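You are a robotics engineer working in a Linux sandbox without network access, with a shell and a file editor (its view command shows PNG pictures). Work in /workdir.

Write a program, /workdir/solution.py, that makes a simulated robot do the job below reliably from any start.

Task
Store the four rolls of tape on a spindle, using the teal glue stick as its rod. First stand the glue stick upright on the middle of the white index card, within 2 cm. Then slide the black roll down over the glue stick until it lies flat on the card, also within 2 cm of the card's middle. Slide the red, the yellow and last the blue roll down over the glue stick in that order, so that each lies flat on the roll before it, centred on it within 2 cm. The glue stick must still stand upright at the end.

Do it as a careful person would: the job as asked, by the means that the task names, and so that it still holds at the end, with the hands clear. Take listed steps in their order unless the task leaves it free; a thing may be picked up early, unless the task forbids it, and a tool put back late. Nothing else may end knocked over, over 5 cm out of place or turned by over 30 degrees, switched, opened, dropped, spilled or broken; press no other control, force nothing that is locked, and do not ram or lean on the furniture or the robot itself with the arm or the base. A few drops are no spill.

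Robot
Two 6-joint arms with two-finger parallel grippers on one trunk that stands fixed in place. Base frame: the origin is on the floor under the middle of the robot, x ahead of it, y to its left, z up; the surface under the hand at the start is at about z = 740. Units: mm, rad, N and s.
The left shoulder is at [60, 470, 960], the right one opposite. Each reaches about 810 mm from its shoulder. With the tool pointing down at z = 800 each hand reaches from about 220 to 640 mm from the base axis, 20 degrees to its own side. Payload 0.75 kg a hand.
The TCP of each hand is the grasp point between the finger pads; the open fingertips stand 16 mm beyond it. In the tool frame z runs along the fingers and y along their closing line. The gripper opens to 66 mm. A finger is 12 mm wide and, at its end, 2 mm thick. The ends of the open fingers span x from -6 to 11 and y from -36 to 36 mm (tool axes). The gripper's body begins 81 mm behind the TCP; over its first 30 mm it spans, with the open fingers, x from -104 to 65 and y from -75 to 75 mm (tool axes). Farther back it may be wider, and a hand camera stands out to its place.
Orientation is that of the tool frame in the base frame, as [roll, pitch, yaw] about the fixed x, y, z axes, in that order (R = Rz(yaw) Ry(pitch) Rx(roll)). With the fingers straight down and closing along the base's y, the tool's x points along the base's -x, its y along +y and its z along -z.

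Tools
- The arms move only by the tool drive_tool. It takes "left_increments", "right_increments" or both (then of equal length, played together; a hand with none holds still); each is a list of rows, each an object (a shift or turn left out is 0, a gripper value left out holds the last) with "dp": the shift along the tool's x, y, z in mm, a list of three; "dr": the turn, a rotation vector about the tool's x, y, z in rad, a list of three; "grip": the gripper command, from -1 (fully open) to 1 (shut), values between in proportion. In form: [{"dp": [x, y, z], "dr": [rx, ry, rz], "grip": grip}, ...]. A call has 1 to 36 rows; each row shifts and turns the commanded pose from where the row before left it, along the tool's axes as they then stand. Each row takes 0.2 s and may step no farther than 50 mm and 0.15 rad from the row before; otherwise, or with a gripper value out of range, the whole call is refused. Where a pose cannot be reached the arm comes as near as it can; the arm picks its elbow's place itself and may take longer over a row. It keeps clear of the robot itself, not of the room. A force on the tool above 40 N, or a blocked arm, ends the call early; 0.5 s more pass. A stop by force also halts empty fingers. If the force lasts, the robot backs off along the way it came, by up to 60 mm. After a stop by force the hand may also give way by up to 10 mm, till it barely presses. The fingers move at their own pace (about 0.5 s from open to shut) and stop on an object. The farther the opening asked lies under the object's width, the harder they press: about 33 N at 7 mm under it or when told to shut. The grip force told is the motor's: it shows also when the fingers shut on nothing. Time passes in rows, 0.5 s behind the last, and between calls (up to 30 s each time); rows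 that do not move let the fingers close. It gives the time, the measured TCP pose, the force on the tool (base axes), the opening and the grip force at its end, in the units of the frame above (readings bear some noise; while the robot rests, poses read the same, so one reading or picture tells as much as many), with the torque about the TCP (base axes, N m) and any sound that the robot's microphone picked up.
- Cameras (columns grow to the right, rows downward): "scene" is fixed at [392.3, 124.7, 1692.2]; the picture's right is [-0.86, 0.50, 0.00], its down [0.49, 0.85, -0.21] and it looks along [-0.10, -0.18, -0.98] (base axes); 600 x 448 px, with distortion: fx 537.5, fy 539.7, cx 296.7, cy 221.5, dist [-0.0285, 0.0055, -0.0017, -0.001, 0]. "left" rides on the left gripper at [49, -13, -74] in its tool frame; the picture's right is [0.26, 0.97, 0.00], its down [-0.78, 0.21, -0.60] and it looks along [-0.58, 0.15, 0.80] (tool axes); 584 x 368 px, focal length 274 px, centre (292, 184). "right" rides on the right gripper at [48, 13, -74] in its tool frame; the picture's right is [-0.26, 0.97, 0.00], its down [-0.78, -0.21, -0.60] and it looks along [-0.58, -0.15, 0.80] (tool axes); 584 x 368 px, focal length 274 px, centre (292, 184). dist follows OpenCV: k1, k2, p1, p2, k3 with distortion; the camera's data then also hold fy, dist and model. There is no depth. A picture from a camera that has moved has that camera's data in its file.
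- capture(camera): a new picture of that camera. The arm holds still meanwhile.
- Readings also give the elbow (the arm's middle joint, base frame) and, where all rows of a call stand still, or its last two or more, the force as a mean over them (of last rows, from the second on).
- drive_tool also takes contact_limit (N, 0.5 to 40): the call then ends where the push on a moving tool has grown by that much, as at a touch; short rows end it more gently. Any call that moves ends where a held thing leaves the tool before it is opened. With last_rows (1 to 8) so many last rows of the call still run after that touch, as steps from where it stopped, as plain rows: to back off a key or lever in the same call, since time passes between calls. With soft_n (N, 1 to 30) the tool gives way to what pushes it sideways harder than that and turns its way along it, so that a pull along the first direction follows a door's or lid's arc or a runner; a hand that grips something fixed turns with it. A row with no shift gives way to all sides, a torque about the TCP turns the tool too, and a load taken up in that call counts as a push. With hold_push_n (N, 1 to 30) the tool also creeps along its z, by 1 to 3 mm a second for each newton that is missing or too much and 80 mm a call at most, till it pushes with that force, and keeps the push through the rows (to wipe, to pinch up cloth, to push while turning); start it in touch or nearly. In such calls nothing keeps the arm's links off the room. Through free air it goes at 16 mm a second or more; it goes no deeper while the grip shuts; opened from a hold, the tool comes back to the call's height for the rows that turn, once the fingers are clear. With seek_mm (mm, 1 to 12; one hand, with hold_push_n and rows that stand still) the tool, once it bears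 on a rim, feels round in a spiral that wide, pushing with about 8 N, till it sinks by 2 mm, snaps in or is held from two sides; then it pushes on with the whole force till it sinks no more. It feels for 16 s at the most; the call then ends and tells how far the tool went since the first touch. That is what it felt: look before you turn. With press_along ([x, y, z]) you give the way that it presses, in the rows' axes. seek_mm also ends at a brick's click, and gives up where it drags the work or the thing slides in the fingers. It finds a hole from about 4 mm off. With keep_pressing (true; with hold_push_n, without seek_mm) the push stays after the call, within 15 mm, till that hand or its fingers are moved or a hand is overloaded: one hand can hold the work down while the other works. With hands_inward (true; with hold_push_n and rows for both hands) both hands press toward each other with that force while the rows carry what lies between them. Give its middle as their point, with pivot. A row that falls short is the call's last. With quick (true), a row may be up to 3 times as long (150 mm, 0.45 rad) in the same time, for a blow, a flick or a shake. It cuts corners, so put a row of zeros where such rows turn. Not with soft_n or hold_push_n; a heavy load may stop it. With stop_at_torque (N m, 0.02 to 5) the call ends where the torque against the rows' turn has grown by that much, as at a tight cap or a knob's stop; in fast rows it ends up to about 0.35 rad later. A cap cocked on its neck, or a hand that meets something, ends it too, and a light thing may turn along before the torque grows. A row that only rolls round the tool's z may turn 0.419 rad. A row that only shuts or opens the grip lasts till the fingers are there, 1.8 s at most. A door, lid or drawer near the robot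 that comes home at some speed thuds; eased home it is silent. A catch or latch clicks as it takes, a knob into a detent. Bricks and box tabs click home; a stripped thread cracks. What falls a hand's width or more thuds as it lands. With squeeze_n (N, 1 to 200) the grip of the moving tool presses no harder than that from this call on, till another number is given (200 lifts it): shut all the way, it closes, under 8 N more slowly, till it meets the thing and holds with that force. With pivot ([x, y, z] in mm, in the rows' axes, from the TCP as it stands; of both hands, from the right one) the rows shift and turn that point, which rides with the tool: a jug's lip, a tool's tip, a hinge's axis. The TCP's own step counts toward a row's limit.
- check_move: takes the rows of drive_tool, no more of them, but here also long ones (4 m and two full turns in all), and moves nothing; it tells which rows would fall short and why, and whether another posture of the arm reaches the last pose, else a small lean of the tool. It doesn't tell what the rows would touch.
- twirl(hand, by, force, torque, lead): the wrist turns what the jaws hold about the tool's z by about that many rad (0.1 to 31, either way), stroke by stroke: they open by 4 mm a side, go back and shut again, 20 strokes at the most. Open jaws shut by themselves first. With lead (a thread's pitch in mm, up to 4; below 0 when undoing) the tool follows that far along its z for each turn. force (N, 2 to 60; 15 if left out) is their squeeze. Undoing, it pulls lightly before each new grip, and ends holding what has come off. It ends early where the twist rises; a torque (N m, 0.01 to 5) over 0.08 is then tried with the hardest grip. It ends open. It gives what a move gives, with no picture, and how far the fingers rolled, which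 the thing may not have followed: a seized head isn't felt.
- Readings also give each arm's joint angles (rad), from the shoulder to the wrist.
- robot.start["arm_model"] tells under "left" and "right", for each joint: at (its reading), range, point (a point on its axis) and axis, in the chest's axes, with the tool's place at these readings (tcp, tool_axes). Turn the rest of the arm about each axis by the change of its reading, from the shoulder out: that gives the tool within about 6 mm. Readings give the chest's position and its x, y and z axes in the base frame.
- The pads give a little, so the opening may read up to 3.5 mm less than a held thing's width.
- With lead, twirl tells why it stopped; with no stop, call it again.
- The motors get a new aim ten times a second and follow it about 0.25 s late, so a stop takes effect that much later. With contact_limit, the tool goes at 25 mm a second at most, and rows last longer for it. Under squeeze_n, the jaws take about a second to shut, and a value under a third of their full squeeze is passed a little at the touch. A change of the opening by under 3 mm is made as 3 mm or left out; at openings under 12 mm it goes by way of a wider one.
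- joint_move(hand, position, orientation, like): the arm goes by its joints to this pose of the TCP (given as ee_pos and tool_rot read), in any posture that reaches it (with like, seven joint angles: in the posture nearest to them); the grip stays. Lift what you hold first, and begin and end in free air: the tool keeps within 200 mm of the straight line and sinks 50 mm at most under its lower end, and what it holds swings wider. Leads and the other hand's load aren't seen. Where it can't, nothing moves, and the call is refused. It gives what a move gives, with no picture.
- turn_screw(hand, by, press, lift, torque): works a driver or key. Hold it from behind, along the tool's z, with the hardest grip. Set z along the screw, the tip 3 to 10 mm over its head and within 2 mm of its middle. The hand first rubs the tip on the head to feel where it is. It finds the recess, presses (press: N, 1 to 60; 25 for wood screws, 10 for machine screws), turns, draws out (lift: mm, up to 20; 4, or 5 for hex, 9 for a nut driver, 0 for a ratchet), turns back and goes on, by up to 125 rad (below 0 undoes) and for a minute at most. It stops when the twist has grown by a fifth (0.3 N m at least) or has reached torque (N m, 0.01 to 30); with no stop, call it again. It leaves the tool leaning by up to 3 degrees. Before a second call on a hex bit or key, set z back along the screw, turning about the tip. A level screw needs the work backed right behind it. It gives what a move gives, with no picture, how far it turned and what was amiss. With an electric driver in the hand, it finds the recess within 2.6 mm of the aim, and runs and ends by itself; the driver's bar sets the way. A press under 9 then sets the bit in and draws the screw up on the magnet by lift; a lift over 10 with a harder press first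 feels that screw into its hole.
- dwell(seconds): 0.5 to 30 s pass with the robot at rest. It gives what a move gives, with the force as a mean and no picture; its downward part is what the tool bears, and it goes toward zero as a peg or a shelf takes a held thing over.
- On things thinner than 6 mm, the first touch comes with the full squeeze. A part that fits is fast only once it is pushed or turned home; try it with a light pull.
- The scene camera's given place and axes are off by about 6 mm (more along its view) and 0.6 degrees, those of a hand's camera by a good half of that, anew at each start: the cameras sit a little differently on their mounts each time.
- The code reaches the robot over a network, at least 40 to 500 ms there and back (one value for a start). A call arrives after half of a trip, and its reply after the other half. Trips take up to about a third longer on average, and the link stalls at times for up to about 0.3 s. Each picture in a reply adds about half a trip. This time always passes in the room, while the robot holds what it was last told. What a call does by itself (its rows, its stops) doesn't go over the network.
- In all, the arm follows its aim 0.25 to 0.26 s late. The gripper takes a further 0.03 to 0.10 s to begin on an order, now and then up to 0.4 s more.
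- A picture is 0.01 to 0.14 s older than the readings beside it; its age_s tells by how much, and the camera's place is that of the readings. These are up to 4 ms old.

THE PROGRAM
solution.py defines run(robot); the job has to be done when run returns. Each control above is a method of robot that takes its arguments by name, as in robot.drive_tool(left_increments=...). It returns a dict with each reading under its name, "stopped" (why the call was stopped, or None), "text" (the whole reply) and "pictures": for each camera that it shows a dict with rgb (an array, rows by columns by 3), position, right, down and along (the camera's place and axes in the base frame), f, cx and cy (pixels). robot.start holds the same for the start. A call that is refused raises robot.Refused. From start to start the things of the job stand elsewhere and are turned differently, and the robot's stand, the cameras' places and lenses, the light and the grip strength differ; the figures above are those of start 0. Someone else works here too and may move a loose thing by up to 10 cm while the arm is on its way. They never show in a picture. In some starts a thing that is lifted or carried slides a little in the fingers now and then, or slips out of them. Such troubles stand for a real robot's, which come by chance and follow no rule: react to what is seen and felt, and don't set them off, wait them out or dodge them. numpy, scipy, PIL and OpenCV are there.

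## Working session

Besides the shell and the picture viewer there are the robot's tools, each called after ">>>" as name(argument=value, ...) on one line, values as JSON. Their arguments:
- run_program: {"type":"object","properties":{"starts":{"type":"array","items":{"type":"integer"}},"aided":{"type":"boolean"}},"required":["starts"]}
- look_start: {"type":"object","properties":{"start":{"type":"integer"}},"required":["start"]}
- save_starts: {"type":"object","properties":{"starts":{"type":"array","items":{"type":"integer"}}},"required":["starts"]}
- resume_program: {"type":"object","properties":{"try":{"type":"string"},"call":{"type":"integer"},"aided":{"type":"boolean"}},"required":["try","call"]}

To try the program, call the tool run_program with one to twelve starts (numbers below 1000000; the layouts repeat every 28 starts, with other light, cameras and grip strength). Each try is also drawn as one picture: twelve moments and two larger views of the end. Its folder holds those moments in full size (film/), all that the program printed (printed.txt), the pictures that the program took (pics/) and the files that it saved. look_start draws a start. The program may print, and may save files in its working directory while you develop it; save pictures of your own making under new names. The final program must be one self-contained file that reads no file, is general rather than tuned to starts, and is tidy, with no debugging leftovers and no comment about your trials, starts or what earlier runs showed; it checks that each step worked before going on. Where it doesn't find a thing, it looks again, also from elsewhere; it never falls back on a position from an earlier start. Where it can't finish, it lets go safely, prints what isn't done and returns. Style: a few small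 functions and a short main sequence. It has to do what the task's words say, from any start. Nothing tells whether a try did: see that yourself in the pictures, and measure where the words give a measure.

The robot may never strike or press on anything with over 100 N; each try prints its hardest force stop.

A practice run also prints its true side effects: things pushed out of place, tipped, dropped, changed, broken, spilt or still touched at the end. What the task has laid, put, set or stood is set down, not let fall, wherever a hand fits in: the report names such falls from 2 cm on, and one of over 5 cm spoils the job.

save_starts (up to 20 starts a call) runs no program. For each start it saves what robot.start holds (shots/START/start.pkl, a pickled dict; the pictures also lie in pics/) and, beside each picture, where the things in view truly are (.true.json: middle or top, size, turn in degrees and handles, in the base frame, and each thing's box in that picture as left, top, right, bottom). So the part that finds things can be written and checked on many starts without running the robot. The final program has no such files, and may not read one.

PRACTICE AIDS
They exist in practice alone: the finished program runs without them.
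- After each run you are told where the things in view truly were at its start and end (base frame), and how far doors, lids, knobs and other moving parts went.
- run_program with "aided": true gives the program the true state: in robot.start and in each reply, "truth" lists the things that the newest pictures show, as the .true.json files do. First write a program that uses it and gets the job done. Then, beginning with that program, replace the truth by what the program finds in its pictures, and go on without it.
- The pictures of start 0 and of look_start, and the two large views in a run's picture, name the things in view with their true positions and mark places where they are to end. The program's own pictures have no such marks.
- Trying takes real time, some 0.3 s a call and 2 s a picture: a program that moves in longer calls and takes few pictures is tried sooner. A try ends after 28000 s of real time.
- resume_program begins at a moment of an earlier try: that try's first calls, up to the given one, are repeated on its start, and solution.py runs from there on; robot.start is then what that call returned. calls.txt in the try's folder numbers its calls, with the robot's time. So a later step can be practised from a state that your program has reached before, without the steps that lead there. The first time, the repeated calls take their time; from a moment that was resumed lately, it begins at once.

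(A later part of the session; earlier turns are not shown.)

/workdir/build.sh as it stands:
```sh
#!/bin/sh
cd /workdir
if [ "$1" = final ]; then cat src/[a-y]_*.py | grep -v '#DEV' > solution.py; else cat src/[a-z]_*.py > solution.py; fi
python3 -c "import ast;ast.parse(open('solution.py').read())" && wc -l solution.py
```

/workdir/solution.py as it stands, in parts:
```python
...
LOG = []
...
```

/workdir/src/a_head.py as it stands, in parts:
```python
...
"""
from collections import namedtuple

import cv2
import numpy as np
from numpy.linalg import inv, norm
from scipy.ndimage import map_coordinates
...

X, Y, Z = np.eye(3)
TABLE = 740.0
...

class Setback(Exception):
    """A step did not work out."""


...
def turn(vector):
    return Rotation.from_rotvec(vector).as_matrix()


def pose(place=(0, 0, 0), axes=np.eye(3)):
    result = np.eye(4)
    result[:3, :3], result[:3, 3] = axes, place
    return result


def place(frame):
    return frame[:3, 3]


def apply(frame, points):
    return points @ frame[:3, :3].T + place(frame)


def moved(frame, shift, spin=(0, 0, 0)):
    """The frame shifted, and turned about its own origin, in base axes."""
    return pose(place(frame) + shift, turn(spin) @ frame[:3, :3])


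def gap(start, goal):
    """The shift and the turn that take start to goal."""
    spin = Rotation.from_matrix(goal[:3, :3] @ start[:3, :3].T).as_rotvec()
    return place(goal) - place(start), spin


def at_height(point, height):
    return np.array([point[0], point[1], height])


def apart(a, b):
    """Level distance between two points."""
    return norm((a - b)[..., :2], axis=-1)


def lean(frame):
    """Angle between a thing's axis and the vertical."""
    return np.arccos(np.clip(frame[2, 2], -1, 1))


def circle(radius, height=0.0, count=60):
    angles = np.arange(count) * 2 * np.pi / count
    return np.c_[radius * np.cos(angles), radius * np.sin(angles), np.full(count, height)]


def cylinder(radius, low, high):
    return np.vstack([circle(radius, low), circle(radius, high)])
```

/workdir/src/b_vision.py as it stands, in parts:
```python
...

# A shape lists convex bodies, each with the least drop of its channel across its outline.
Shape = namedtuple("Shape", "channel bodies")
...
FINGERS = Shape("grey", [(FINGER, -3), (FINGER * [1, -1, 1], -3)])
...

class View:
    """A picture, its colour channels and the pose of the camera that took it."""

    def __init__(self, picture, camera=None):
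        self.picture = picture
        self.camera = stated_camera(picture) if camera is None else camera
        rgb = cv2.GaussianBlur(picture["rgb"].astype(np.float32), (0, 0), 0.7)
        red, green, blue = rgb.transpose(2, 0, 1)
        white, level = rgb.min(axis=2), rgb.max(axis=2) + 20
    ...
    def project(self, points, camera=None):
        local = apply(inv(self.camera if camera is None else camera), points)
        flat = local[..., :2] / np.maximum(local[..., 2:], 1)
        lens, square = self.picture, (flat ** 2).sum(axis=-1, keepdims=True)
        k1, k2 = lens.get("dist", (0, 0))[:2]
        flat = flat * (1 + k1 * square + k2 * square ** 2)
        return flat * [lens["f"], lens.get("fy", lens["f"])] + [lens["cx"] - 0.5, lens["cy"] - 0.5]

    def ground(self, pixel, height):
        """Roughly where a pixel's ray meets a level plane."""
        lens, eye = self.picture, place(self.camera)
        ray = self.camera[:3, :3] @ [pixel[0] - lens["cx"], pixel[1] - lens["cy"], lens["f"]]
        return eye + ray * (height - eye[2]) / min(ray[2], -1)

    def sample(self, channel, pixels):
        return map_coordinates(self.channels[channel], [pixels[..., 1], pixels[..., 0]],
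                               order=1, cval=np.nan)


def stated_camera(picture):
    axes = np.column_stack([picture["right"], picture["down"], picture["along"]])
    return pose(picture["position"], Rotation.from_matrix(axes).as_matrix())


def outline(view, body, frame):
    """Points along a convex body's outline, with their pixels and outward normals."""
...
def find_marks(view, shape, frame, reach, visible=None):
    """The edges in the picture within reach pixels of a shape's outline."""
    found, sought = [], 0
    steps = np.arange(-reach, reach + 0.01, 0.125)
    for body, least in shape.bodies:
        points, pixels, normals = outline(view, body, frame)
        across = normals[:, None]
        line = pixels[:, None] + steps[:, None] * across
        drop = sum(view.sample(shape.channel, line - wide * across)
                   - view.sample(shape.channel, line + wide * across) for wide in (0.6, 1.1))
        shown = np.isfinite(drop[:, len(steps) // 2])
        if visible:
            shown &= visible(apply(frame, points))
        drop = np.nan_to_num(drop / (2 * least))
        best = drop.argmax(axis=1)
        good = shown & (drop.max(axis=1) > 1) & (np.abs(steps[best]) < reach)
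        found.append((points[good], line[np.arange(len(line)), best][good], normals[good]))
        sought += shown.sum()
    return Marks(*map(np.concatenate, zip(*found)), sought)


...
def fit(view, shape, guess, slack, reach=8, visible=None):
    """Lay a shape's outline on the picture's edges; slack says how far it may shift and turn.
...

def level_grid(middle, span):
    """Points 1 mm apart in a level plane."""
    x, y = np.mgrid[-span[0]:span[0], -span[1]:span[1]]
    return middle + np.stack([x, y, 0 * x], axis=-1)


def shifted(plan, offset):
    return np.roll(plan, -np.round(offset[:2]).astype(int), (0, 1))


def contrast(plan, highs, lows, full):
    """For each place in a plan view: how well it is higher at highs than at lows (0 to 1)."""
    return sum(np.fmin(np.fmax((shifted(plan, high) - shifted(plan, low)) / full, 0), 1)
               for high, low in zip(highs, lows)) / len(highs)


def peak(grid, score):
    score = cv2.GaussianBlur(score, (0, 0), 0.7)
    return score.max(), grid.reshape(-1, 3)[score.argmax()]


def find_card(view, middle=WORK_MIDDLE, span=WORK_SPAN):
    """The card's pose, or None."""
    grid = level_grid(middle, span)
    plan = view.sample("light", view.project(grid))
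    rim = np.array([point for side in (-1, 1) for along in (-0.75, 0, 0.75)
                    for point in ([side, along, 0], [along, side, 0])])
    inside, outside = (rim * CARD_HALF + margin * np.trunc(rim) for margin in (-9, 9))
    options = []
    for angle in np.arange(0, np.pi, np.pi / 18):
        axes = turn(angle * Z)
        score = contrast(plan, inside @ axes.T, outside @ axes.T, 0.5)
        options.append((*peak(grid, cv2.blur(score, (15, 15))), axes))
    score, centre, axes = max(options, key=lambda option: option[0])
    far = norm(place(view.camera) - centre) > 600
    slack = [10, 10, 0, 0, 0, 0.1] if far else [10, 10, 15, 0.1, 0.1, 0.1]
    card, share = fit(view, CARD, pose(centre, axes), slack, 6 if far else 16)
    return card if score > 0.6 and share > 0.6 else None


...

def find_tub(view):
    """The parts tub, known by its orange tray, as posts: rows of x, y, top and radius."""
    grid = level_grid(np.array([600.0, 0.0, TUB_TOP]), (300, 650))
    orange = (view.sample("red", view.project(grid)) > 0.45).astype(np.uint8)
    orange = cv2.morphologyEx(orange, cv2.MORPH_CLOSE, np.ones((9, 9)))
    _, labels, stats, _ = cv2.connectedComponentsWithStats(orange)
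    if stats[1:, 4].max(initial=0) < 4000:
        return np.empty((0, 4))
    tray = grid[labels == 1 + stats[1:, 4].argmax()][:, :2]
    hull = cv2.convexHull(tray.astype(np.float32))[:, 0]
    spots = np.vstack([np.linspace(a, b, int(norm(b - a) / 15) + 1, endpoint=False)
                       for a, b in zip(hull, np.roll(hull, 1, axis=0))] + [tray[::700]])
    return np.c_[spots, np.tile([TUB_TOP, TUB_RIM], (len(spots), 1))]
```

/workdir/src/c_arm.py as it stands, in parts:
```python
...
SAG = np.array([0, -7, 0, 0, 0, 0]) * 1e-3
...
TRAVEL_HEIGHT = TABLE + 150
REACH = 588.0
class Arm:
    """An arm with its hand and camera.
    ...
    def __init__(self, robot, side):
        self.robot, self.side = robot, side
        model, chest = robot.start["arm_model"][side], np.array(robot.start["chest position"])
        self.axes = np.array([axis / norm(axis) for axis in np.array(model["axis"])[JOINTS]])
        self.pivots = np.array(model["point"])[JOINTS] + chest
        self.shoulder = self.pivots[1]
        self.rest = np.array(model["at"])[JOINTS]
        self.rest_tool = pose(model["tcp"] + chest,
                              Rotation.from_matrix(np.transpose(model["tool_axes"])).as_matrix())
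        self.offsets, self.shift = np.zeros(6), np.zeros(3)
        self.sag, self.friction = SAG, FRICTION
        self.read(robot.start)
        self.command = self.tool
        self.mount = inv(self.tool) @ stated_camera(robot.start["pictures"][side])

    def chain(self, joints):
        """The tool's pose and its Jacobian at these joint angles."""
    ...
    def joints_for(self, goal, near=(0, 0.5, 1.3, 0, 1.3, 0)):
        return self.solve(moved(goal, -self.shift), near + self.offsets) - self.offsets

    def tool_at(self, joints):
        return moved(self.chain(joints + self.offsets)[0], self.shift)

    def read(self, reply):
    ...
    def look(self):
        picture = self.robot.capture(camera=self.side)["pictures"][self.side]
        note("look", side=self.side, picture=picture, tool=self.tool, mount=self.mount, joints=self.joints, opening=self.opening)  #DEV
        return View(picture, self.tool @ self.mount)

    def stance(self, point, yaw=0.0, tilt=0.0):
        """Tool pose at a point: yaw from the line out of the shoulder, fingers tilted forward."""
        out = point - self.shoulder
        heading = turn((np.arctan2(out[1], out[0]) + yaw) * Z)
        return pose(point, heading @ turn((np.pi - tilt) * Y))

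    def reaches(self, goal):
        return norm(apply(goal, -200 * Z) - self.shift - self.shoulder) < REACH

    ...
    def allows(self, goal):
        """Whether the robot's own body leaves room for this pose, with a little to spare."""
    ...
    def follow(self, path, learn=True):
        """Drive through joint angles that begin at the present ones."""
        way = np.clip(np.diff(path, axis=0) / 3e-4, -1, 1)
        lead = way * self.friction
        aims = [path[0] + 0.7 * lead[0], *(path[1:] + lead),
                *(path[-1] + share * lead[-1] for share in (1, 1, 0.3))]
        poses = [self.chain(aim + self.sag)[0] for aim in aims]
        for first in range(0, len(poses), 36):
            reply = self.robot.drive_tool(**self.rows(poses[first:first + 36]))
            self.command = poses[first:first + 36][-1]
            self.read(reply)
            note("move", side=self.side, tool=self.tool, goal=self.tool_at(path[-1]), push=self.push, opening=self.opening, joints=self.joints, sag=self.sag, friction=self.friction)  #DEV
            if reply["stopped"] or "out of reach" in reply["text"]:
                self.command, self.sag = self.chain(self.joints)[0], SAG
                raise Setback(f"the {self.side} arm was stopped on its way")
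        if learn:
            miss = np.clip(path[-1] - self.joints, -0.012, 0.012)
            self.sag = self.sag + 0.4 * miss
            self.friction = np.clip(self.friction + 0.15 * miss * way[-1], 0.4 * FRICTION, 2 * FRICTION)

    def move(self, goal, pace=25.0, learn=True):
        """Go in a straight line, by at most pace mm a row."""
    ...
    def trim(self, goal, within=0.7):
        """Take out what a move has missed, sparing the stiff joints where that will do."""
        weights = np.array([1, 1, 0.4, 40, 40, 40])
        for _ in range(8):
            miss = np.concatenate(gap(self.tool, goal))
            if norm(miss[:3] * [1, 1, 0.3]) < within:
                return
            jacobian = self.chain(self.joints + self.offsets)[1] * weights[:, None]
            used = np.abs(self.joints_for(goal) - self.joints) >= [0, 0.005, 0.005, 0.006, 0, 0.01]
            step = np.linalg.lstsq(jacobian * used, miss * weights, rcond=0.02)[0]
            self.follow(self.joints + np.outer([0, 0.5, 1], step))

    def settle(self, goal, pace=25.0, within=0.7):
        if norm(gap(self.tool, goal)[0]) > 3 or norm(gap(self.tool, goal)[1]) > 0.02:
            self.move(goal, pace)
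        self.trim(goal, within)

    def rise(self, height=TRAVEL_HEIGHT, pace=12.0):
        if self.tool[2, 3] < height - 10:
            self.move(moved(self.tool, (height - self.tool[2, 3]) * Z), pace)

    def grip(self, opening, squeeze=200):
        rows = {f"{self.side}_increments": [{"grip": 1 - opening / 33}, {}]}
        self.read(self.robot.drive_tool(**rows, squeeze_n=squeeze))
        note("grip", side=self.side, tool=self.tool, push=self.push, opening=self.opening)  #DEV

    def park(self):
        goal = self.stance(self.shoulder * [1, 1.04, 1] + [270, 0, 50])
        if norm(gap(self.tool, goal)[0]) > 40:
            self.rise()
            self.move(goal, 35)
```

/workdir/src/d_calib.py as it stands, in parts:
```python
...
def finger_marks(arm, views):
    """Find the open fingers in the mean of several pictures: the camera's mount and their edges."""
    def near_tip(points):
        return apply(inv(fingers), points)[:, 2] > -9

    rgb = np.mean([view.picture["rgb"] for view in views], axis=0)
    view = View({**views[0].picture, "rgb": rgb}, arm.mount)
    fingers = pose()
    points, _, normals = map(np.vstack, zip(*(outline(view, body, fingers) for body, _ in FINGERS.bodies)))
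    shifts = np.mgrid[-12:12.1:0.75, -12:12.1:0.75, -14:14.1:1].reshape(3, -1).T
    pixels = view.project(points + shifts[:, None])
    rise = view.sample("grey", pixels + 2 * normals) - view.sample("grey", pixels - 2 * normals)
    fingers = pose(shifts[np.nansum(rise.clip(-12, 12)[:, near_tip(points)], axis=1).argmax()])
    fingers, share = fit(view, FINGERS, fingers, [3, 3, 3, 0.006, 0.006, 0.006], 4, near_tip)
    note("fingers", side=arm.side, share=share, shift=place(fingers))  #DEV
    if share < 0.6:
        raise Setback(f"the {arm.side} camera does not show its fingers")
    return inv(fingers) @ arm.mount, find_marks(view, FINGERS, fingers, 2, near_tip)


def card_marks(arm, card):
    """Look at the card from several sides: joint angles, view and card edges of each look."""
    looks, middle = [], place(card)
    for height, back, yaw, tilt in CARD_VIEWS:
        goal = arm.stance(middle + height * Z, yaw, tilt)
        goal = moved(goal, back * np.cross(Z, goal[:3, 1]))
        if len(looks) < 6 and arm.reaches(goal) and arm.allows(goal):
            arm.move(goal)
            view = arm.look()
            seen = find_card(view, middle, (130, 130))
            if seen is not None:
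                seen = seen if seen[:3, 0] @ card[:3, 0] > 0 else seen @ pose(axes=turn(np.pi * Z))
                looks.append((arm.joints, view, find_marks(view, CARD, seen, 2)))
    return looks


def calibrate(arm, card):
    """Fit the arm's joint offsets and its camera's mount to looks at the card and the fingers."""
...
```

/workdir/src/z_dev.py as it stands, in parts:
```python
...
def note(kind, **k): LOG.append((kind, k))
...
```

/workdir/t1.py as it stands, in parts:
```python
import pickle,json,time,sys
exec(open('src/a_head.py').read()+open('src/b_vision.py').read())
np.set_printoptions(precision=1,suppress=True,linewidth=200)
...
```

View /workdir/pics/h.png

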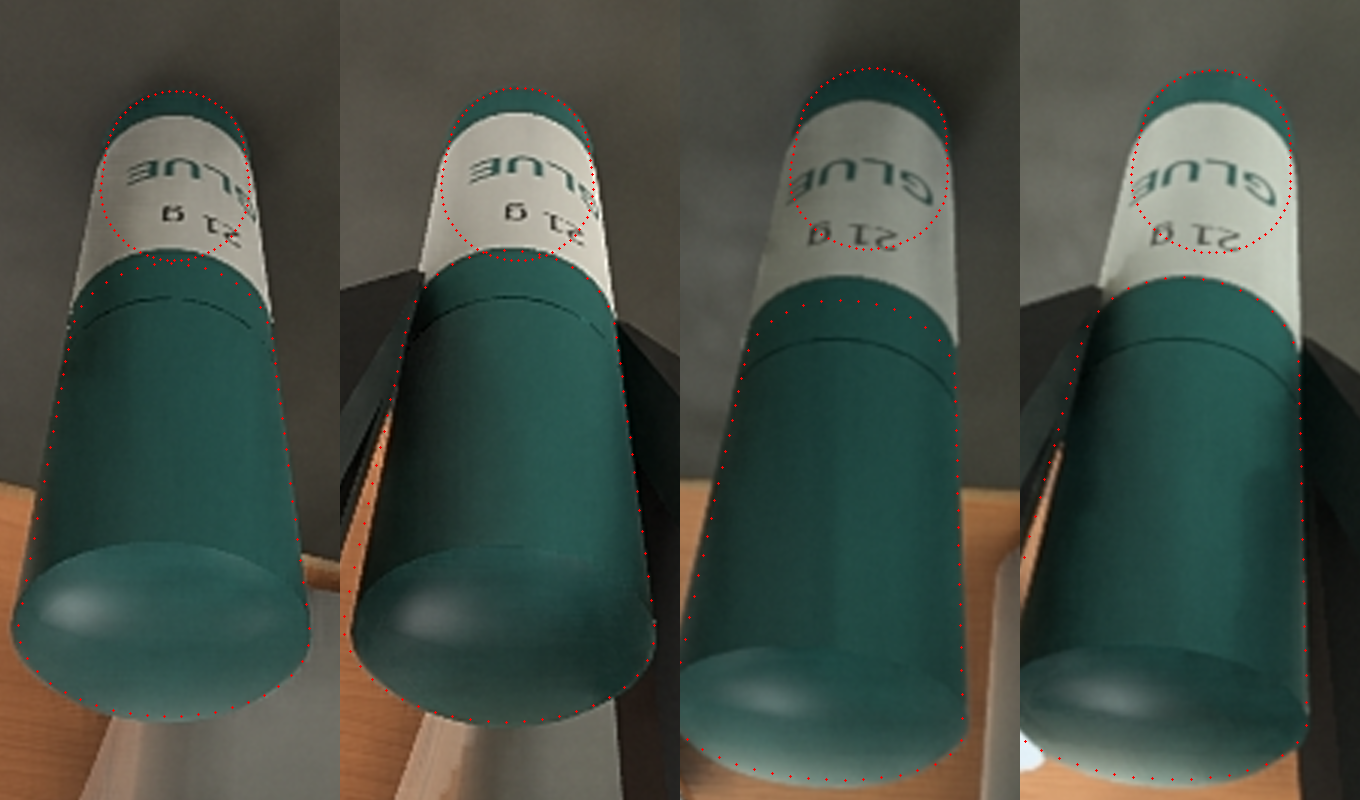

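```bash
cd /workdir && cp -r src src_proto && python3 - <<'E'
import re
s=open('src/a_head.py').read()
a=s.index("X, Y, Z = "); b=s.index("class Setback")
s=s[:a]+'''Thing = namedtuple("Thing", "name colour radius height pinch")

X, Y, Z = np.eye(3)
TABLE = 740.0
CARD_HALF = np.array([63.5, 38.1, 0.0])
LABEL_LOW, LABEL_HIGH, CAP_RIM = 10.0, 50.5, 94.5
ROLL_HEIGHT, HOLE_RADIUS, CORE_RADIUS = 19.0, 16.0, 17.9
TUB_TOP, TUB_RIM = TABLE + 130, 25.0
CARD = Thing("index card", "white", 74.0, 0.0, None)
STICK = Thing("glue stick", "teal", 12.3, 97.0, 56.0)
ROLLS = [Thing(f"{colour} roll", colour, radius, ROLL_HEIGHT, 12.5) for colour, radius
         in [("black", 31.5), ("red", 31.5), ("yellow", 28.0), ("blue", 27.0)]]


'''+s[b:]
s=s.replace("from collections import namedtuple\n","from collections import namedtuple\nfrom contextlib import suppress\nfrom functools import partial\nfrom itertools import product\n")
s=s.replace('''def circle(''','''def aligned(frame, axis):
    """The frame turned the shortest way until its z runs along axis."""
    return pose(place(frame), Rotation.align_vectors([axis], [frame[:3, 2]])[0].as_matrix() @ frame[:3, :3])


def circle(''') if 0 else s
open('src/a_head.py','w').write(s)

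s=open('src/b_vision.py').read()
a=s.index("# A shape lists"); b=s.index("class View")
s=s[:a]+'''# A shape is a list of convex bodies; a colour channel drops by at least so much at each one's edge.
Body = namedtuple("Body", "corners channel drop")
Marks = namedtuple("Marks", "points pixels normals sought")

FINGER = np.array([[7.8, 33, 16], [-2.3, 33, 16], [7.7, 34.3, 16],
                   [-10.4, 34.8, -14], [15.5, 42.4, -14]])
FINGER_SHAPE = [Body(FINGER, "grey", -3), Body(FINGER * [1, -1, 1], "grey", -3)]
CARD_SHAPE = [Body(CARD_HALF * [[1, 1, 0], [1, -1, 0], [-1, -1, 0], [-1, 1, 0]], "white", 20)]
CORE_SHAPE = [Body(circle(HOLE_RADIUS, ROLL_HEIGHT), "white", -10),
              Body(circle(CORE_RADIUS, ROLL_HEIGHT), "white", 10)]
CAP_SHAPE = [Body(cylinder(STICK.radius, LABEL_HIGH, CAP_RIM), "teal", 5)]
STICK_SHAPE = CAP_SHAPE + [Body(cylinder(STICK.radius, LABEL_LOW, LABEL_HIGH), "white", 15),
                           Body(cylinder(STICK.radius, 0, LABEL_LOW), "teal", 5)]
WORK_AREA, WORK_SPAN = pose([400.0, -40.0, TABLE]), (280, 480)


'''+s[b:]
s=s.replace('''    for body, least in shape.bodies:
        points, pixels, normals = outline(view, body, frame)''','''    for corners, channel, least in shape:
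        points, pixels, normals = outline(view, corners, frame)''').replace("shape.channel","channel")
s=s.replace('''    def sample(self, channel, pixels):''','''    def far_from(self, frame):
        return norm(place(frame) - place(self.camera)) > 500

    def sample(self, channel, pixels):''')
a=s.index("def level_grid"); b=s.index("def shifted")
s=s[:a]+'''def grid_on(frame, span, height=0.0):
    """Points 1 mm apart in a plane across the frame's z."""
    x, y = np.mgrid[-span[0]:span[0], -span[1]:span[1]]
    return apply(frame, np.stack([x, y, np.full(x.shape, height)], axis=-1))


'''+s[b:]
a=s.index("def find_card"); b=s.index("def find_tub")
s=s[:a]+'''def find_card(view, near, span):
    grid = grid_on(pose(place(near)), span)
    plan = view.sample("light", view.project(grid))
    rim = np.array([point for side in (-1, 1) for along in (-0.75, 0, 0.75)
                    for point in ([side, along, 0], [along, side, 0])])
    inside, outside = (rim * CARD_HALF + margin * np.trunc(rim) for margin in (-9, 9))
    options = []
    for angle in np.arange(0, np.pi, np.pi / 18):
        axes = turn(angle * Z)
        score = contrast(plan, inside @ axes.T, outside @ axes.T, 0.5)
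        options.append((*peak(grid, cv2.blur(score, (15, 15))), axes))
    score, centre, axes = max(options, key=lambda option: option[0])
    far = view.far_from(near)
    slack = [10, 10, 0, 0, 0, 0.1] if far else [10, 10, 15, 0.1, 0.1, 0.1]
    card, share = fit(view, CARD_SHAPE, pose(centre, axes), slack, 6 if far else 16)
    if far: note("card", at=place(card), score=score, share=share)  #DEV
    return card if score > 0.6 and share > 0.6 else None


def find_roll(view, roll, near, span, least=0.5):
    """A roll is known by its white core in tape of its colour; least is how much must show."""
    pixels = view.project(grid_on(near, span, ROLL_HEIGHT))
    plan, tinted = view.sample("light", pixels), view.sample(roll.colour, pixels) > 0.3
    hole, core, tape = (circle(radius, count=20) for radius in (12, 17, 22))
    ring = np.minimum(contrast(plan, core, hole, 0.25), contrast(plan, core, tape, 0.25))
    tint = np.mean([shifted(tinted, point) for point in tape], axis=0)
    score, centre = peak(grid_on(near, span), ring * tint)
    found, share = pose(centre, near[:3, :3]), 1.0
    if not view.far_from(found):
        found, share = fit(view, CORE_SHAPE, found, [6, 6, 6, 0.08, 0.08, 0])
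    note("roll", c=roll.colour, at=place(found), axis=np.degrees(found[:2, 2]), score=score, share=share)  #DEV
    return found if min(score, share) > least else None


def fit_stick(view, shape, guess, slack, reach=8, floor=0.0):
    """Fit the stick by the side that faces the camera, from floor mm above its foot upward."""
    def visible(points):
        local = apply(inv(guess), points)
        ray = apply(inv(guess), place(view.camera)) - local
        facing = (ray * local)[:, :2].sum(axis=1) > -0.3 * STICK.radius * norm(ray[:, :2], axis=1)
        return (facing & (local[:, 2] > floor - 3)) | (local[:, 2] > CAP_RIM - 5)

    guess, _ = fit(view, shape, guess, slack, reach, visible)
    return fit(view, shape, guess, slack, 4, visible)


def stick_guesses(view, near, span):
    """For each teal patch of the cap's size: the stick standing there, and lying either way."""
    count, labels = cv2.connectedComponents((view.channels["tealness"] > 0.17).astype(np.uint8))
    for label in 1 + np.flatnonzero(np.bincount(labels.ravel())[1:] > 30):
        pixels = np.argwhere(labels == label)[:, ::-1]
        middle = (LABEL_HIGH + CAP_RIM) / 2
        spot = view.ground(pixels, TABLE + middle).mean(axis=0)
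        size = len(pixels) * (apply(inv(view.camera), spot)[2] / view.picture["f"]) ** 2
        if 300 < size < 2500 and (np.abs(spot - place(near))[:2] < span).all():
            patch = view.ground(pixels, TABLE + STICK.radius)
            axis = np.linalg.eigh(np.cov(patch.T))[1][:, 2]
            yield pose(at_height(spot, TABLE)), [
                pose(patch.mean(axis=0) - middle * way, np.c_[-Z, np.cross(Z, way), way])
                for way in (axis, -axis)]


def find_stick(view, near, span, floor=0.0):
    options = [(None, 0.55)]
    for standing, lying in stick_guesses(view, near, span):
        options.append(fit_stick(view, CAP_SHAPE, standing, [8, 8, 1, 0, 0, 0], 12, floor))
        if options[-1][1] < 0.85:
            leaning, share = fit_stick(view, STICK_SHAPE, standing, [15, 15, 1, 0.2, 0.2, 0], 12, floor)
            options.append((leaning, share - 0.1))
        options += [fit_stick(view, STICK_SHAPE, guess, [10, 10, 1, 0, 0, 0.2]) for guess in lying]
    note("stick", o=[(place(f).round(1), round(np.degrees(lean(f))), round(s, 2)) for f, s in options[1:] if s > .45])  #DEV
    return max(options, key=lambda option: option[1])[0]


def find(view, thing, near=WORK_AREA, span=WORK_SPAN):
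    """The pose of a thing within span mm of near, or None."""
    if thing in ROLLS:
        return find_roll(view, thing, near, span)
    return (find_card if thing is CARD else find_stick)(view, near, span)


'''+s[b:]
s=s.replace("grid = level_grid(np.array([600.0, 0.0, TUB_TOP]), (300, 650))","grid = grid_on(pose([600, 0, TUB_TOP]), (300, 650))")
s=s.replace('''    def ground(self, pixel, height):
        """Roughly where a pixel's ray meets a level plane."""
        lens, eye = self.picture, place(self.camera)
        ray = self.camera[:3, :3] @ [pixel[0] - lens["cx"], pixel[1] - lens["cy"], lens["f"]]
        return eye + ray * (height - eye[2]) / min(ray[2], -1)''','''    def ground(self, pixels, height):
        """Roughly where the pixels' rays meet a level plane."""
        lens, eye = self.picture, place(self.camera)
        flat = (pixels - [lens["cx"], lens["cy"]]) / lens["f"]
        rays = np.c_[flat, np.ones(len(flat))] @ self.camera[:3, :3].T
        return eye + rays * (height - eye[2]) / np.minimum(rays[:, 2:], -0.01)''')
open('src/b_vision.py','w').write(s)

s=open('src/d_calib.py').read()
s=s.replace("(outline(view, body, fingers) for body, _ in FINGERS.bodies)","(outline(view, body.corners, fingers) for body in FINGER_SHAPE)").replace("FINGERS","FINGER_SHAPE").replace("find_marks(view, CARD, ","find_marks(view, CARD_SHAPE, ").replace("find_card(view, middle, (130, 130))","find_card(view, card, (130, 130))")
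open('src/d_calib.py','w').write(s)

s=open('src/c_arm.py').read()
s=s.replace('''        self.command = self.tool
        self.mount = inv(self.tool) @ stated_camera(robot.start["pictures"][side])
''','''        self.command, self.first_joints = self.tool, self.joints
        self.mount = inv(self.tool) @ stated_camera(robot.start["pictures"][side])
        self.load = self.held = self.source = None
''')
s=s.replace('''    def stance(self''','''    def first_look(self):
        picture = self.robot.start["pictures"][self.side]
        return View(picture, self.tool_at(self.first_joints) @ self.mount)

    def stance(self''')
s=s.replace('''                self.command, self.sag = self.chain(self.joints)[0], SAG
                raise Setback(f"the {self.side} arm was stopped on its way")
        if learn:
''','''                self.command, self.sag, learn = self.chain(self.joints)[0], SAG, False
                break
        if reply["stopped"] or (learn and self.push > 20):
            raise Setback(f"the {self.side} arm was stopped on its way")
        if learn:
''')
s=s.replace('''        for _ in range(8):
            miss = np.concatenate(gap(self.tool, goal))
            if norm(miss[:3] * [1, 1, 0.3]) < within:
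                return
''','''        for patience in (1, 1, 1, 1, 1, 1.3, 1.3, 1.6, 1.6, 2, 2, 3):
            miss = np.concatenate(gap(self.tool, goal))
            if norm(miss[:3] * [1, 1, 0.3]) < within * patience:
                return
''').replace('''np.outer([0, 0.5, 1], step))
''','''np.outer([0, 0.5, 1], step))
        raise Setback(f"the {self.side} hand does not get to its place")
''')
s=s.replace('''    def park(self):''','''    def holds(self):
        return self.load is not None and abs(self.opening + 1 - 2 * self.load.radius) < 5

    def release(self):
        self.load = None
        self.grip(66)

    def park(self):''')
open('src/c_arm.py','w').write(s)
E
cat > src/e_task.py <<'E'
# ---------------------------------------------------------------- knowing the table

LOOKOUTS = [(x, y, yaw) for x, y in [(340, 90), (340, 320)] for yaw in (0, -1.7, 1.7)]


class Bench:
    """The two arms, the tub, and the poses in which the things were last seen."""

    def __init__(self, robot):
        self.robot, self.arms = robot, [Arm(robot, side) for side in ("right", "left")]
        self.tub, self.poses = np.empty((0, 4)), {}

    def overview(self):
        for arm in self.arms:
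            arm.park()
        return View(self.robot.capture(camera="scene")["pictures"]["scene"])

    def views(self):
        """The scene camera's view with the arms out of the way, then each hand's from all round."""
        yield self.overview()
        for arm in self.arms:
            for x, y, yaw in LOOKOUTS:
                arm.move(arm.stance(np.array([x, y * np.sign(arm.shoulder[1]), TABLE + 230]), yaw))
                yield arm.look()
            yield self.overview()

    def survey(self, needed, others=()):
        """Find things afresh; look from elsewhere as long as a needed one is missing."""
        self.poses = {}
        for view in self.views():
            for thing in {*needed, *others} - set(self.poses):
                found = find(view, thing)
                if found is not None:
                    self.poses[thing] = found
            missing = [thing.name for thing in needed if thing not in self.poses]
            if not missing:
                return
        raise Setback(f"the {missing[0]} is not to be seen")

    def posts(self, but):
        """What stands in the way, as rows of x, y, top and radius."""
        rows = [self.tub]
        for thing, frame in self.poses.items():
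            if thing not in (CARD, *but):
                for share in (0, 0.5, 1):
                    x, y, z = apply(frame, share * thing.height * Z)
                    rows.append([x, y, z + thing.radius * np.sin(lean(frame)), thing.radius])
        return np.vstack(rows)

    def free_spot(self, thing):
        """A clear place off the card that both hands reach as well as may be."""
        spots = grid_on(pose([340, 0, TABLE]), (80, 260))[::10, ::10].reshape(-1, 3)
        posts = np.vstack([self.posts([thing]), [*place(self.poses[CARD]), CARD.radius - 20]])
        room = apart(spots[:, None], posts[:, :3]) - posts[:, 3] - 0.4 * (posts[:, 2] - TABLE)
        cost = 5 * np.maximum(70 - room.min(axis=1), 0) + apart(spots, 300 * X)
        return pose(spots[cost.argmin()])


# ---------------------------------------------------------------- planning a grasp

Plan = namedtuple("Plan", "arm grasp start end")

PINCH = np.array([2.5, 0.0, 10.0])
TILTS, TILTS_IF_LYING = (0, 0.1, -0.1, 0.2, -0.2, 0.3, 0.45), (1.05, 1.2, 1.35)
HAND_SLICES = [((-6, 11), 36, 16), ((-14, 18), 44, -14), ((-30, 32), 56, -52), ((35, 65), 28, -64),
               ((-28, 28), 75, -81), ((-105, -70), 36, -86), ((-122, 40), 40, -110)]
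HAND = np.vstack([np.mgrid[back:front:5j, -side:side:9j, z:z:1j].reshape(3, -1).T
                  for (back, front), side, z in HAND_SLICES])


def clearance(tool, posts):
    points = apply(tool, HAND)[:, None]
    beside = apart(points, posts[:, :3]) - posts[:, 3]
    return np.maximum(beside, points[..., 2] - posts[:, 2]).min(initial=100)


def stances(arm, frame, grasp, posts):
    """The cost and the tool pose of each way to have this grasp on a thing at frame."""
    straight = arm.stance(place(frame))[:3, 1]
    for spin in [0] if lean(frame) > 1 else np.arange(0, 2 * np.pi, np.pi / 12):
        tool = frame @ pose(axes=turn(spin * Z)) @ grasp
        yaw, room = np.arccos(np.clip(tool[:3, 1] @ straight, -1, 1)), clearance(tool, posts)
        if room > 0 and yaw < 2.8 and arm.reaches(tool) and arm.reaches(moved(tool, 110 * Z)):
            yield max(0, 24 - room) ** 2 / 50 + 0.4 * yaw, tool


def plan_carry(bench, thing, target):
    """The roomiest and straightest way to take a thing to target in one grasp, or None."""
    def allowed(arm, tool):
        key = arm.side, tool.tobytes()
        if key not in known:
            known[key] = arm.allows(tool)
        return known[key]

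    source, options, known = bench.poses[thing], [], {}
    for arm, tilt in product(bench.arms, TILTS_IF_LYING if lean(source) > 1 else TILTS):
        grasp = pose(thing.pinch * Z, turn((np.pi - tilt) * Y)) @ pose(-PINCH)
        effort = 5 * abs(tilt) + apart(place(source), arm.shoulder) / 1000
        for start, end in product(stances(arm, source, grasp, bench.posts([thing])),
                                  stances(arm, target, grasp, bench.posts([thing, STICK]))):
            options.append((effort + start[0] + end[0], Plan(arm, grasp, start[1], end[1])))
    for cost, plan in sorted(options, key=lambda option: option[0]):
        if allowed(plan.arm, plan.start) and allowed(plan.arm, plan.end):
            note("plan", thing=thing.name, side=plan.arm.side, cost=cost, tilt=np.degrees(np.arcsin(plan.grasp[0, 2])), checks=len(known), clear=clearance(plan.start, bench.posts([thing])), q0=plan.arm.joints_for(plan.start), q1=plan.arm.joints_for(plan.end))  #DEV
            return plan
    return None


def holding(tool, held, frame):
    """The tool pose, near the given one, at which a thing held like that is at frame."""
    tool = moved(tool, 0, np.cross((tool @ held)[:3, 2], frame[:3, 2]))
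    return moved(tool, place(frame) - place(tool @ held))


# ---------------------------------------------------------------- handling

def require(found, trouble):
    if found is None or found is False or found is np.False_:
        raise Setback(trouble)
    return found


def home_in(bench, thing, plan):
    """Bring the open fingers down round a thing, look by look. False if it has been moved."""
    arm, planned = plan.arm, bench.poses[thing]
    clear = 11 + (thing.radius if lean(planned) > 1 else thing.height - thing.pinch)
    play = (33 - thing.radius) ** 0.35 * 0.6
    for lift, pace, within in [(120, 25, 8), (clear + 26, 14, 3), (clear, 10, play), (0, 3, 2 * play)]:
        for _ in range(3):
            before = bench.poses[thing]
            arm.settle(moved(holding(plan.start, inv(plan.grasp), before), lift * Z), pace, within)
            seen = find(arm.look(), thing, before, (140, 140))
            bench.poses[thing] = require(seen, f"the {thing.name} is no longer where it was")
            if apart(place(seen), place(planned)) > 30:
                return False
            if apart(place(seen), place(before)) < max(2 * within, 0.1 * lift):
                break
            if lift == 0:
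                return False
    return True


def regard(arm):
    """Look how the thing sits in the fingers now, as it may have slid. Returns the view."""
    require(arm.holds(), f"the {arm.load.name} is not in the fingers")
    view, expected = arm.look(), arm.tool @ arm.held
    if arm.load is STICK:
        seen, share = fit_stick(view, STICK_SHAPE, expected, [6, 6, 6, 0.1, 0.1, 0.1], 24)
        note("heldstick", share=share)  #DEV
        seen = seen if share > 0.4 else None
    else:
        seen = find_roll(view, arm.load, expected, (40, 40), 0.25)
    arm.held = inv(arm.tool) @ require(seen, f"the {arm.load.name} sits badly in the fingers")
    note("held", at=place(arm.held), axis=np.degrees(arm.held[:2, 2]))  #DEV
    return view


def pick_up(bench, thing, target):
    """Grasp a thing so that it can go to target, by way of a free spot if need be."""
    for _ in range(5):
        plan, stopover = plan_carry(bench, thing, target), None
        if plan is None:
            stopover = bench.free_spot(thing)
            plan = require(plan_carry(bench, thing, stopover), f"the {thing.name} is out of reach")
        for arm in bench.arms:
            arm.rise() if arm is plan.arm else arm.park()
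        if home_in(bench, thing, plan):
            arm = plan.arm
            arm.grip(0, 25 if thing is STICK else 200)
            arm.load, arm.held = thing, inv(arm.tool) @ bench.poses[thing]
            arm.source = arm.tool, bench.poses[thing]
            regard(arm)
            if stopover is None:
                return arm, plan.end
            carry(arm, plan.end, stopover, 120)
            set_down(arm, stopover)
            bench.poses[thing] = stopover
    raise Setback(f"the {thing.name} could not be grasped")


def carry(arm, tool, target, height):
    """Lift the held thing to a height over the table and take it over target."""
    arm.rise(arm.tool[2, 3] + height)
    regard(arm)
    arm.settle(holding(tool, arm.held, pose(at_height(place(target), TABLE + height))), within=3)


def lower(arm, target, pace=6):
    """Lower the held thing straight to target, checking on the way how it sits."""
    top = (arm.tool @ arm.held)[2, 3] - target[2, 3]
    for lift in np.linspace(top, 0, int(abs(top) / 35) + 2)[1:]:
        regard(arm)
        arm.settle(holding(arm.tool, arm.held, moved(target, lift * Z)), pace, 1.2)


def set_down(arm, target):
    lower(arm, moved(target, 7 * Z))
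    regard(arm)
    arm.move(holding(arm.tool, arm.held, moved(target, -2 * Z)), 3, learn=False)
    require((arm.tool @ arm.held)[2, 3] < target[2, 3] + 7, f"the {arm.load.name} does not go down")
    arm.release()
    arm.rise(pace=7)


def sight_stick(arm, tool, stick, floor):
    """Carry the held roll beside the stick's top, where its camera sees the stick whole."""
    spots = [moved(stick, side * at_height(tool[:3, 1], 0)) for side in (-80, 80)]
    for spot in sorted(spots, key=lambda spot: apart(place(spot), place(arm.tool))):
        goal = holding(tool, arm.held, moved(spot, 140 * Z))
        if arm.reaches(goal, 12) and arm.allows(goal):
            carry(arm, tool, spot, 140)
            stick = require(find_stick(regard(arm), stick, (25, 25), floor), "the glue stick is gone")
            require(lean(stick) < 0.1, "the glue stick does not stand")
            break
    return pose(place(stick))


def thread(arm, tool, stick):
    """Centre the held roll on the cap as it shows through the hole, and slip it on."""
    def through_hole(points):
        roll = inv(arm.tool @ arm.held)
        eye, local = apply(roll, place(view.camera)), apply(roll, points)
        cuts = [eye + (local - eye) * (z - eye[2]) / (local[:, 2:] - eye[2]) for z in (0, ROLL_HEIGHT)]
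        return apart(np.array(cuts), 0).max(axis=0) < HOLE_RADIUS - 1

    for above, pace, within in [(26, 15, 2)] + 5 * [(9, 5, 0.7)]:
        arm.settle(holding(tool, arm.held, moved(stick, (STICK.height + above) * Z)), pace, within)
        view = regard(arm)
        cap, share = fit(view, CAP_SHAPE, stick, [3, 3, 0.2, 0, 0, 0], 10, through_hole)
        note("cap", at=place(cap), share=share, n=find_marks(view, CAP_SHAPE, cap, 2, through_hole).sought)  #DEV
        if share > 0.5:
            stick = cap
            if above < 10 and apart(place(stick), place(arm.tool @ arm.held)) < 1.2:
                lower(arm, moved(stick, (STICK.height - 12) * Z), 4)
                return stick
    raise Setback(f"the {arm.load.name} does not line up with the glue stick")


def let_go(arm):
    """After a setback: put a held thing back where it lay, open the fingers and rise."""
    with suppress(Setback):
        if arm.holds():
            home = holding(arm.source[0], arm.held, arm.source[1])
            if norm(gap(arm.tool, home)[0]) > 15:
                arm.rise(TRAVEL_HEIGHT + 10, 6)
                arm.move(moved(home, (arm.tool[2, 3] - home[2, 3]) * Z))
                arm.move(moved(home, 20 * Z), 10)
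                arm.move(home, 4, learn=False)
    arm.release()
    with suppress(Setback):
        arm.rise(pace=7)


# ---------------------------------------------------------------- the job

def get_ready(bench):
    """Calibrate both arms on the card, and find the tub that the hands must keep clear of."""
    for arm in bench.arms:
        if not arm.offsets.any():
            bench.survey([CARD])
            calibrate(arm, bench.poses[CARD])
    views = [bench.overview()] + [arm.first_look() for arm in bench.arms]
    bench.tub = np.vstack([find_tub(view) for view in views])
    note("tub", n=len(bench.tub), lo=bench.tub.min(axis=0, initial=1e4)[:2])  #DEV


def move_thing(bench, thing, target, height):
    arm, tool = pick_up(bench, thing, target)
    carry(arm, tool, target, height)
    set_down(arm, target)
    bench.poses[thing] = target
    return arm


def make_room(bench, middle, rolls):
    """Move aside those of the rolls that lie where the stack is to be."""
    for roll in rolls:
        if roll in bench.poses and apart(place(bench.poses[roll]), middle) < roll.radius + 40:
            move_thing(bench, roll, bench.free_spot(roll), 120)


def stand_stick(bench):
    """Stand the stick on the card's middle, until a fresh look shows it so."""
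    for _ in range(3):
        bench.survey([CARD, STICK], ROLLS)
        middle, stick = place(bench.poses[CARD]), bench.poses[STICK]
        if lean(stick) < 0.1 and apart(place(stick), middle) < 12:
            return
        make_room(bench, middle, ROLLS)
        move_thing(bench, STICK, pose(at_height(middle, TABLE)), 45)
    raise Setback("the glue stick does not stay on the card's middle")


def check_stack(arm, stick, level):
    """The roll of this level must lie flat at its height, round the upright stick."""
    view, roll, floor = arm.look(), ROLLS[level], level * ROLL_HEIGHT
    seat = pose(at_height(place(stick), TABLE + floor))
    lying = require(find_roll(view, roll, seat, (40, 40), 0.25), f"the {roll.name} is not on the stick")
    stick = require(find_stick(view, stick, (40, 40), floor + ROLL_HEIGHT), "the glue stick is gone")
    require(abs(lying[2, 3] - seat[2, 3]) < 9 and lean(lying) < 0.2, f"the {roll.name} does not lie flat")
    require(apart(apply(stick, CAP_RIM * Z), place(lying)) < 8, "the glue stick leans")
    return stick


def stack_roll(bench, level):
    roll, floor = ROLLS[level], level * ROLL_HEIGHT
    if level == 0:
        stand_stick(bench)
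    bench.survey([CARD, STICK, roll], ROLLS[level:])
    stick = bench.poses[STICK]
    arm, tool = pick_up(bench, roll, pose(at_height(place(stick), TABLE)))
    stick = thread(arm, tool, sight_stick(arm, tool, stick, floor))
    set_down(arm, pose(at_height(place(stick), TABLE + floor)))
    check_stack(arm, stick, level)


def persist(bench, step):
    """Try a step several times. Returns None once it has worked, else the last trouble."""
    for _ in range(5):
        try:
            return step(bench)
        except (Setback, bench.robot.Refused) as setback:
            trouble = str(setback)
            note("setback", text=trouble); print("setback:", trouble)  #DEV
            for arm in bench.arms:
                let_go(arm)
    return trouble


def run(robot):
    bench = Bench(robot)
    steps = [("find the card", get_ready), ("stand the glue stick on the card", stand_stick)]
    steps += [(f"slide the {roll.name} on", partial(stack_roll, level=level))
              for level, roll in enumerate(ROLLS)]
    for done, (_, step) in enumerate(steps):
        trouble = persist(bench, step)
        if trouble:
            print(f"Stopped, as {trouble}. Not done:", "; ".join(name for name, _ in steps[done:]))
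            break
    with suppress(Setback):
        bench.overview()
E
python3 - <<'E'
s=open('/workdir/src/c_arm.py').read()
s=s.replace('''    def reaches(self, goal):
        return norm(apply(goal, -200 * Z) - self.shift - self.shoulder) < REACH''','''    def reaches(self, goal, stretch=0.0):
        return norm(apply(goal, -200 * Z) - self.shift - self.shoulder) < REACH + stretch''')
open('/workdir/src/c_arm.py','w').write(s)
E
./build.sh; cat t1.py
```

```text
934 solution.py
import pickle,json,time,sys
exec(open('src/a_head.py').read()+open('src/b_vision.py').read())
np.set_printoptions(precision=1,suppress=True,linewidth=200)
S=[]
_p=peak
def peak(g,s): r=_p(g,s); S.append(r[0]); return r
for i in range(18):
    s=pickle.load(open(f'shots/{i}/start.pkl','rb')); T=json.load(open(f'shots/{i}/pics/000_scene.true.json'))['things']
    v=View(s['pictures']['scene']); t=time.time(); o=''
    def e(f,n):
        sc=max(S) if S else 0; S.clear()
        return ' ---(%.2f)'%sc if f is None else ' %3d(%.2f)'%(min(apart(place(f),np.array(t['centre'])) for t in T if t['name']==n),sc)
    o+=e(find_card(v),'index card')+e(find_standing_stick(v),'glue stick')
    for c in ROLL_RADIUS: o+=e(find_roll(v,c),'insulating tape roll')
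    print('%2d'%i,o,round(time.time()-t,1))
```

```bash
cd /workdir && cat > t1.py <<'E'
import pickle,json,time,sys
from solution import *
np.set_printoptions(precision=1,suppress=True,linewidth=200)
for i in range(18):
    s=pickle.load(open(f'shots/{i}/start.pkl','rb')); T=json.load(open(f'shots/{i}/pics/000_scene.true.json'))['things']
    v=View(s['pictures']['scene']); t=time.time(); o=''
    for th in [CARD]+ROLLS+[STICK]:
        f=find(v,th); l=LOG[-1][1]
        n='insulating tape roll' if th in ROLLS else th.name
        sc='%.2f'%l['score'] if 'score' in l else str([(b,float(c)) for a,b,c in l['o']])
        o+=' ---(%s)'%sc if f is None else ' %3d(%s)'%(min([apart(place(f),np.array(t['centre'])) for t in T if t['name']==n]+[999]),sc)
    print('%2d'%i,o,round(time.time()-t,1))
E
python3 t1.py; cat > t3.py <<'E'
import pickle,glob,sys,json
from solution import *
np.set_printoptions(precision=1,suppress=True,linewidth=200)
for r in ('007_start1','007_start2','007_start3'):
    L=pickle.load(open(f'runs/{r}/log.pkl','rb'))
    P=[v for k,v in L if k in('look','scene')]
    at=[v['at'] for k,v in L if k=='stick'][0]
    for i in range(13,22):
        v=P[i]; view=View(v['picture'],v['tool']@v['mount'])
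        if i<16 or i>19:
            s=find_stick(view,pose(at_height(place(v['tool']),740)),(100,100)); share=LOG[-1][1]['o']
            if s is None: print(r,i,None,share); continue
        else: s,share=fit_stick(view,STICK_SHAPE,v['tool']@pose((3,0,3),turn(.1*Y))@held,[6,6,6,.1,.1,.1],24)
        held=inv(v['tool'])@s
        print(r,i,place(s),np.degrees(s[:2,2]),share,'held',place(held),np.degrees(held[:2,2]))
E
python3 t3.py
```

```text
 0    5(0.83)   3(0.98)   4(0.99)   6(0.97) ---(0.35)   4([(0, 0.99)]) 1.9
 1   14(1.00)  14(0.99) ---(0.22)  14(0.96)  13(0.99)  14([(0, 1.0)]) 1.7
 2    3(0.97)   6(0.96)   7(0.61)   5(0.97)   3(0.99) ---([]) 1.5
 3    6(0.98)   6(1.00)   5(0.99)   5(0.89)   8(0.98)   7([(0, 1.0)]) 1.8
 4    6(0.95)   6(0.99)   7(0.99)   7(0.95)   6(0.99)   6([(0, 1.0), (0, 0.52)]) 2.6
 5    8(0.95)   7(0.99)   6(1.00)   8(0.94)  10(0.99)  10([(0, 1.0)]) 1.8
 6  ---(0.54)   8(0.99)  10(0.99)  11(0.98)   8(1.00) ---([]) 1.4
 7    6(1.00)   5(0.99)   6(0.89)   5(0.99)   6(0.99)   6([(0, 1.0), (90, 0.45)]) 1.8
 8   12(0.94)  13(0.74)  13(0.99)  15(0.90)  11(0.53)  10([(0, 1.0)]) 1.7
 9  ---(0.59)   2(0.99)   2(0.99)   2(0.95) ---(0.21)   1([(0, 1.0)]) 1.7
10    3(0.99)   2(0.99)   1(0.98)   1(0.99)   4(0.98)   3([(0, 1.0)]) 1.9
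11    8(0.96)  10(0.98)  10(0.99)   9(0.97)   8(0.99)   9([(0, 0.86)]) 1.6
12    9(0.95)  11(0.66)   9(0.99)   8(0.97)  12(0.99)  14([(0, 1.0)]) 1.4
13   11(0.95)  11(0.99)  12(0.99)  11(0.97)  11(1.00)  11([(0, 0.66), (90, 0.56), (0, 1.0)]) 3.4
14   12(0.99)  13(1.00)  14(0.99)  13(0.96)  11(0.98)  10([(0, 1.0)]) 2.7
15    9(0.99)  10(0.99)  10(1.00)   9(1.00)   7(1.00)  10([(0, 1.0)]) 1.8
16    3(0.96)   4(1.00)   6(0.99)   5(0.89)   2(0.51)   2([(0, 1.0)]) 1.8
17   14(0.87)  16(0.99)  17(0.97)  16(0.54)  13(1.00)  13([(0, 1.0)]) 1.8
007_start1 13 [434.1  47.3 739.4] [0. 0.] [(array([434.1,  47.3, 739.4]), 0, np.float64(1.0))] held [ 16.1   2.  167.3] [-5.8  0. ]
007_start1 14 [434.4  47.1 739.1] [0. 0.] [(array([434.4,  47.1, 739.1]), 0, np.float64(1.0))] held [ 12.2   0.7 120.8] [-5.7 -0.1]
007_start1 15 [434.8  47.1 739.1] [0. 0.] [(array([434.8,  47.1, 739.1]), 0, np.float64(0.88))] held [ 6.6  0.1 66.1] [-5.8  0. ]
007_start1 16 [433.3  46.8 738.8] [0.7 0. ] 0.6707317073170732 held [ 8.1  0.5 65.3] [-6.5 -0.1]
007_start1 17 [432.5  48.3 770.3] [ 1.2 -0.6] 0.7073170731707317 held [ 8.1  0.5 65.1] [-6.5 -0.2]
007_start1 18 [307.9 -63.1 782.8] [-0.3 -0.8] 0.6158536585365854 held [ 8.   0.5 64.5] [-6.2 -0.3]
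007_start1 19 [307.9 -62.9 750.9] [-0.4 -0.6] 0.6073619631901841 held [ 8.1  0.4 64.5] [-6.2 -0.2]
007_start1 20 [307.1 -64.  740.1] [0. 0.] [(array([307.1, -64. , 740.1]), 0, np.float64(1.0))] held [ 8.1  0.1 67.6] [-5.7  0. ]
007_start1 21 [307.5 -63.8 738.8] [0. 0.] [(array([307.5, -63.8, 738.8]), 0, np.float64(0.88))] held [ 14.5   0.8 143.3] [-5.3  0.1]
007_start2 13 [419.5  45.8 739.8] [0. 0.] [(array([419.5,  45.8, 739.8]), 0, np.float64(1.0))] held [ 30.1   2.5 165.6] [-11.3  -0.1]
007_start2 14 [420.   45.8 738.4] [0. 0.] [(array([420. ,  45.8, 738.4]), 0, np.float64(0.96))] held [ 23.4   0.3 122.7] [-11.4  -0. ]
007_start2 15 [420.   45.9 739.5] [0. 0.] [(array([420. ,  45.9, 739.5]), 0, np.float64(0.72))] held [12.   0.5 63.2] [-11.5  -0.1]
007_start2 16 [419.7  46.1 739.5] [ 0.4 -0.4] 0.6309523809523809 held [12.6  0.8 63.3] [-12.1  -0.5]
007_start2 17 [417.   48.5 770.5] [ 1.1 -1. ] 0.6369047619047619 held [12.6  0.7 63. ] [-12.   -0.4]
007_start2 18 [293.2 -71.2 784.5] [-0.4 -0.8] 0.463855421686747 held [12.3  0.4 63.1] [-11.7  -0.4]
007_start2 19 [292.7 -72.3 751.9] [-0.4 -0.3] 0.48214285714285715 held [12.7  0.5 62.5] [-11.7  -0.5]
007_start2 20 [291.2 -70.4 739.8] [0. 0.] [(array([291.2, -70.4, 739.8]), 0, np.float64(0.86))] held [13.7  0.5 63.8] [-11.1  -0.1]
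007_start2 21 [291.  -70.3 739.7] [0. 0.] [(array([291. , -70.3, 739.7]), 0, np.float64(0.71))] held [ 28.1   1.  144. ] [-10.7  -0.2]
007_start3 13 [376.7  52.1 739.7] [0. 0.] [(array([376.7,  52.1, 739.7]), 0, np.float64(1.0))] held [ 31.3  -3.4 159.3] [-11.1  -0.2]
007_start3 14 [376.4  51.7 738.9] [0. 0.] [(array([376.4,  51.7, 738.9]), 0, np.float64(1.0))] held [ 22.1  -0.4 115.9] [-11.1   0.1]
007_start3 15 [376.9  51.9 738.7] [0. 0.] [(array([376.9,  51.9, 738.7]), 0, np.float64(0.88))] held [11.2 -0.4 63.2] [-11.6  -0.3]
007_start3 16 [376.3  50.9 738.5] [0.6 0.7] 0.7202380952380952 held [12.1  0.3 62.2] [-12.5  -0.5]
007_start3 17 [373.8  47.3 769. ] [1.  1.2] 0.6411764705882353 held [12.3  0.5 60.8] [-12.2  -0.6]
007_start3 18 [259.8 -95.9 785.1] [0.9 0.5] 0.5654761904761905 held [12.   0.2 62.5] [-12.7  -0.4]
007_start3 19 [259.1 -96.4 754. ] [1.1 0.8] 0.5476190476190477 held [12.2  0.4 62.1] [-12.7  -0.6]
007_start3 20 [261.8 -94.3 740.3] [0. 0.] [(array([261.8, -94.3, 740.3]), 0, np.float64(0.94))] held [11.5  0.3 65.7] [-11.6  -0.1]
007_start3 21 [261.3 -94.7 740.7] [0. 0.] [(array([261.3, -94.7, 740.7]), 0, np.float64(0.99))] held [ 27.2  -0.8 145.8] [-11.6  -0. ]
```

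```bash
cd /workdir && sed -i 's/seen = seen if share > 0.4 else None/seen = seen if share > 0.3 else None/' src/e_task.py && cat > src/z_dev.py <<'E'


LOG = []
def note(kind, **k): LOG.append((kind, k))
_run = run
def run(robot):
    import pickle, traceback
    class Spy:
        start = robot.start; Refused = robot.Refused; n = 0
        def __getattr__(s, name):
            def f(**k):
                Spy.n += 1
                r = getattr(robot, name)(**k)
                t = [l for l in r['text'].split('\n') if not l.startswith(('left_', 'right_', 'time', 'chest', 'taken')) and 'joints allow' not in l]
                note('call', n=Spy.n, name=name, t=r.get('time_s'), text=t if name != 'check_move' else [], stopped=r.get('stopped'), truth=r.get('truth') if name == 'capture' else None)
                if k.get('camera') == 'scene': note('scene', picture=r['pictures']['scene'])
                return r
            return f
    try: _run(Spy())
    except Exception: print(traceback.format_exc()[-400:])
    finally: pickle.dump(LOG, open('log.pkl', 'wb'))
E
./build.sh
```

```text
934 solution.py
```

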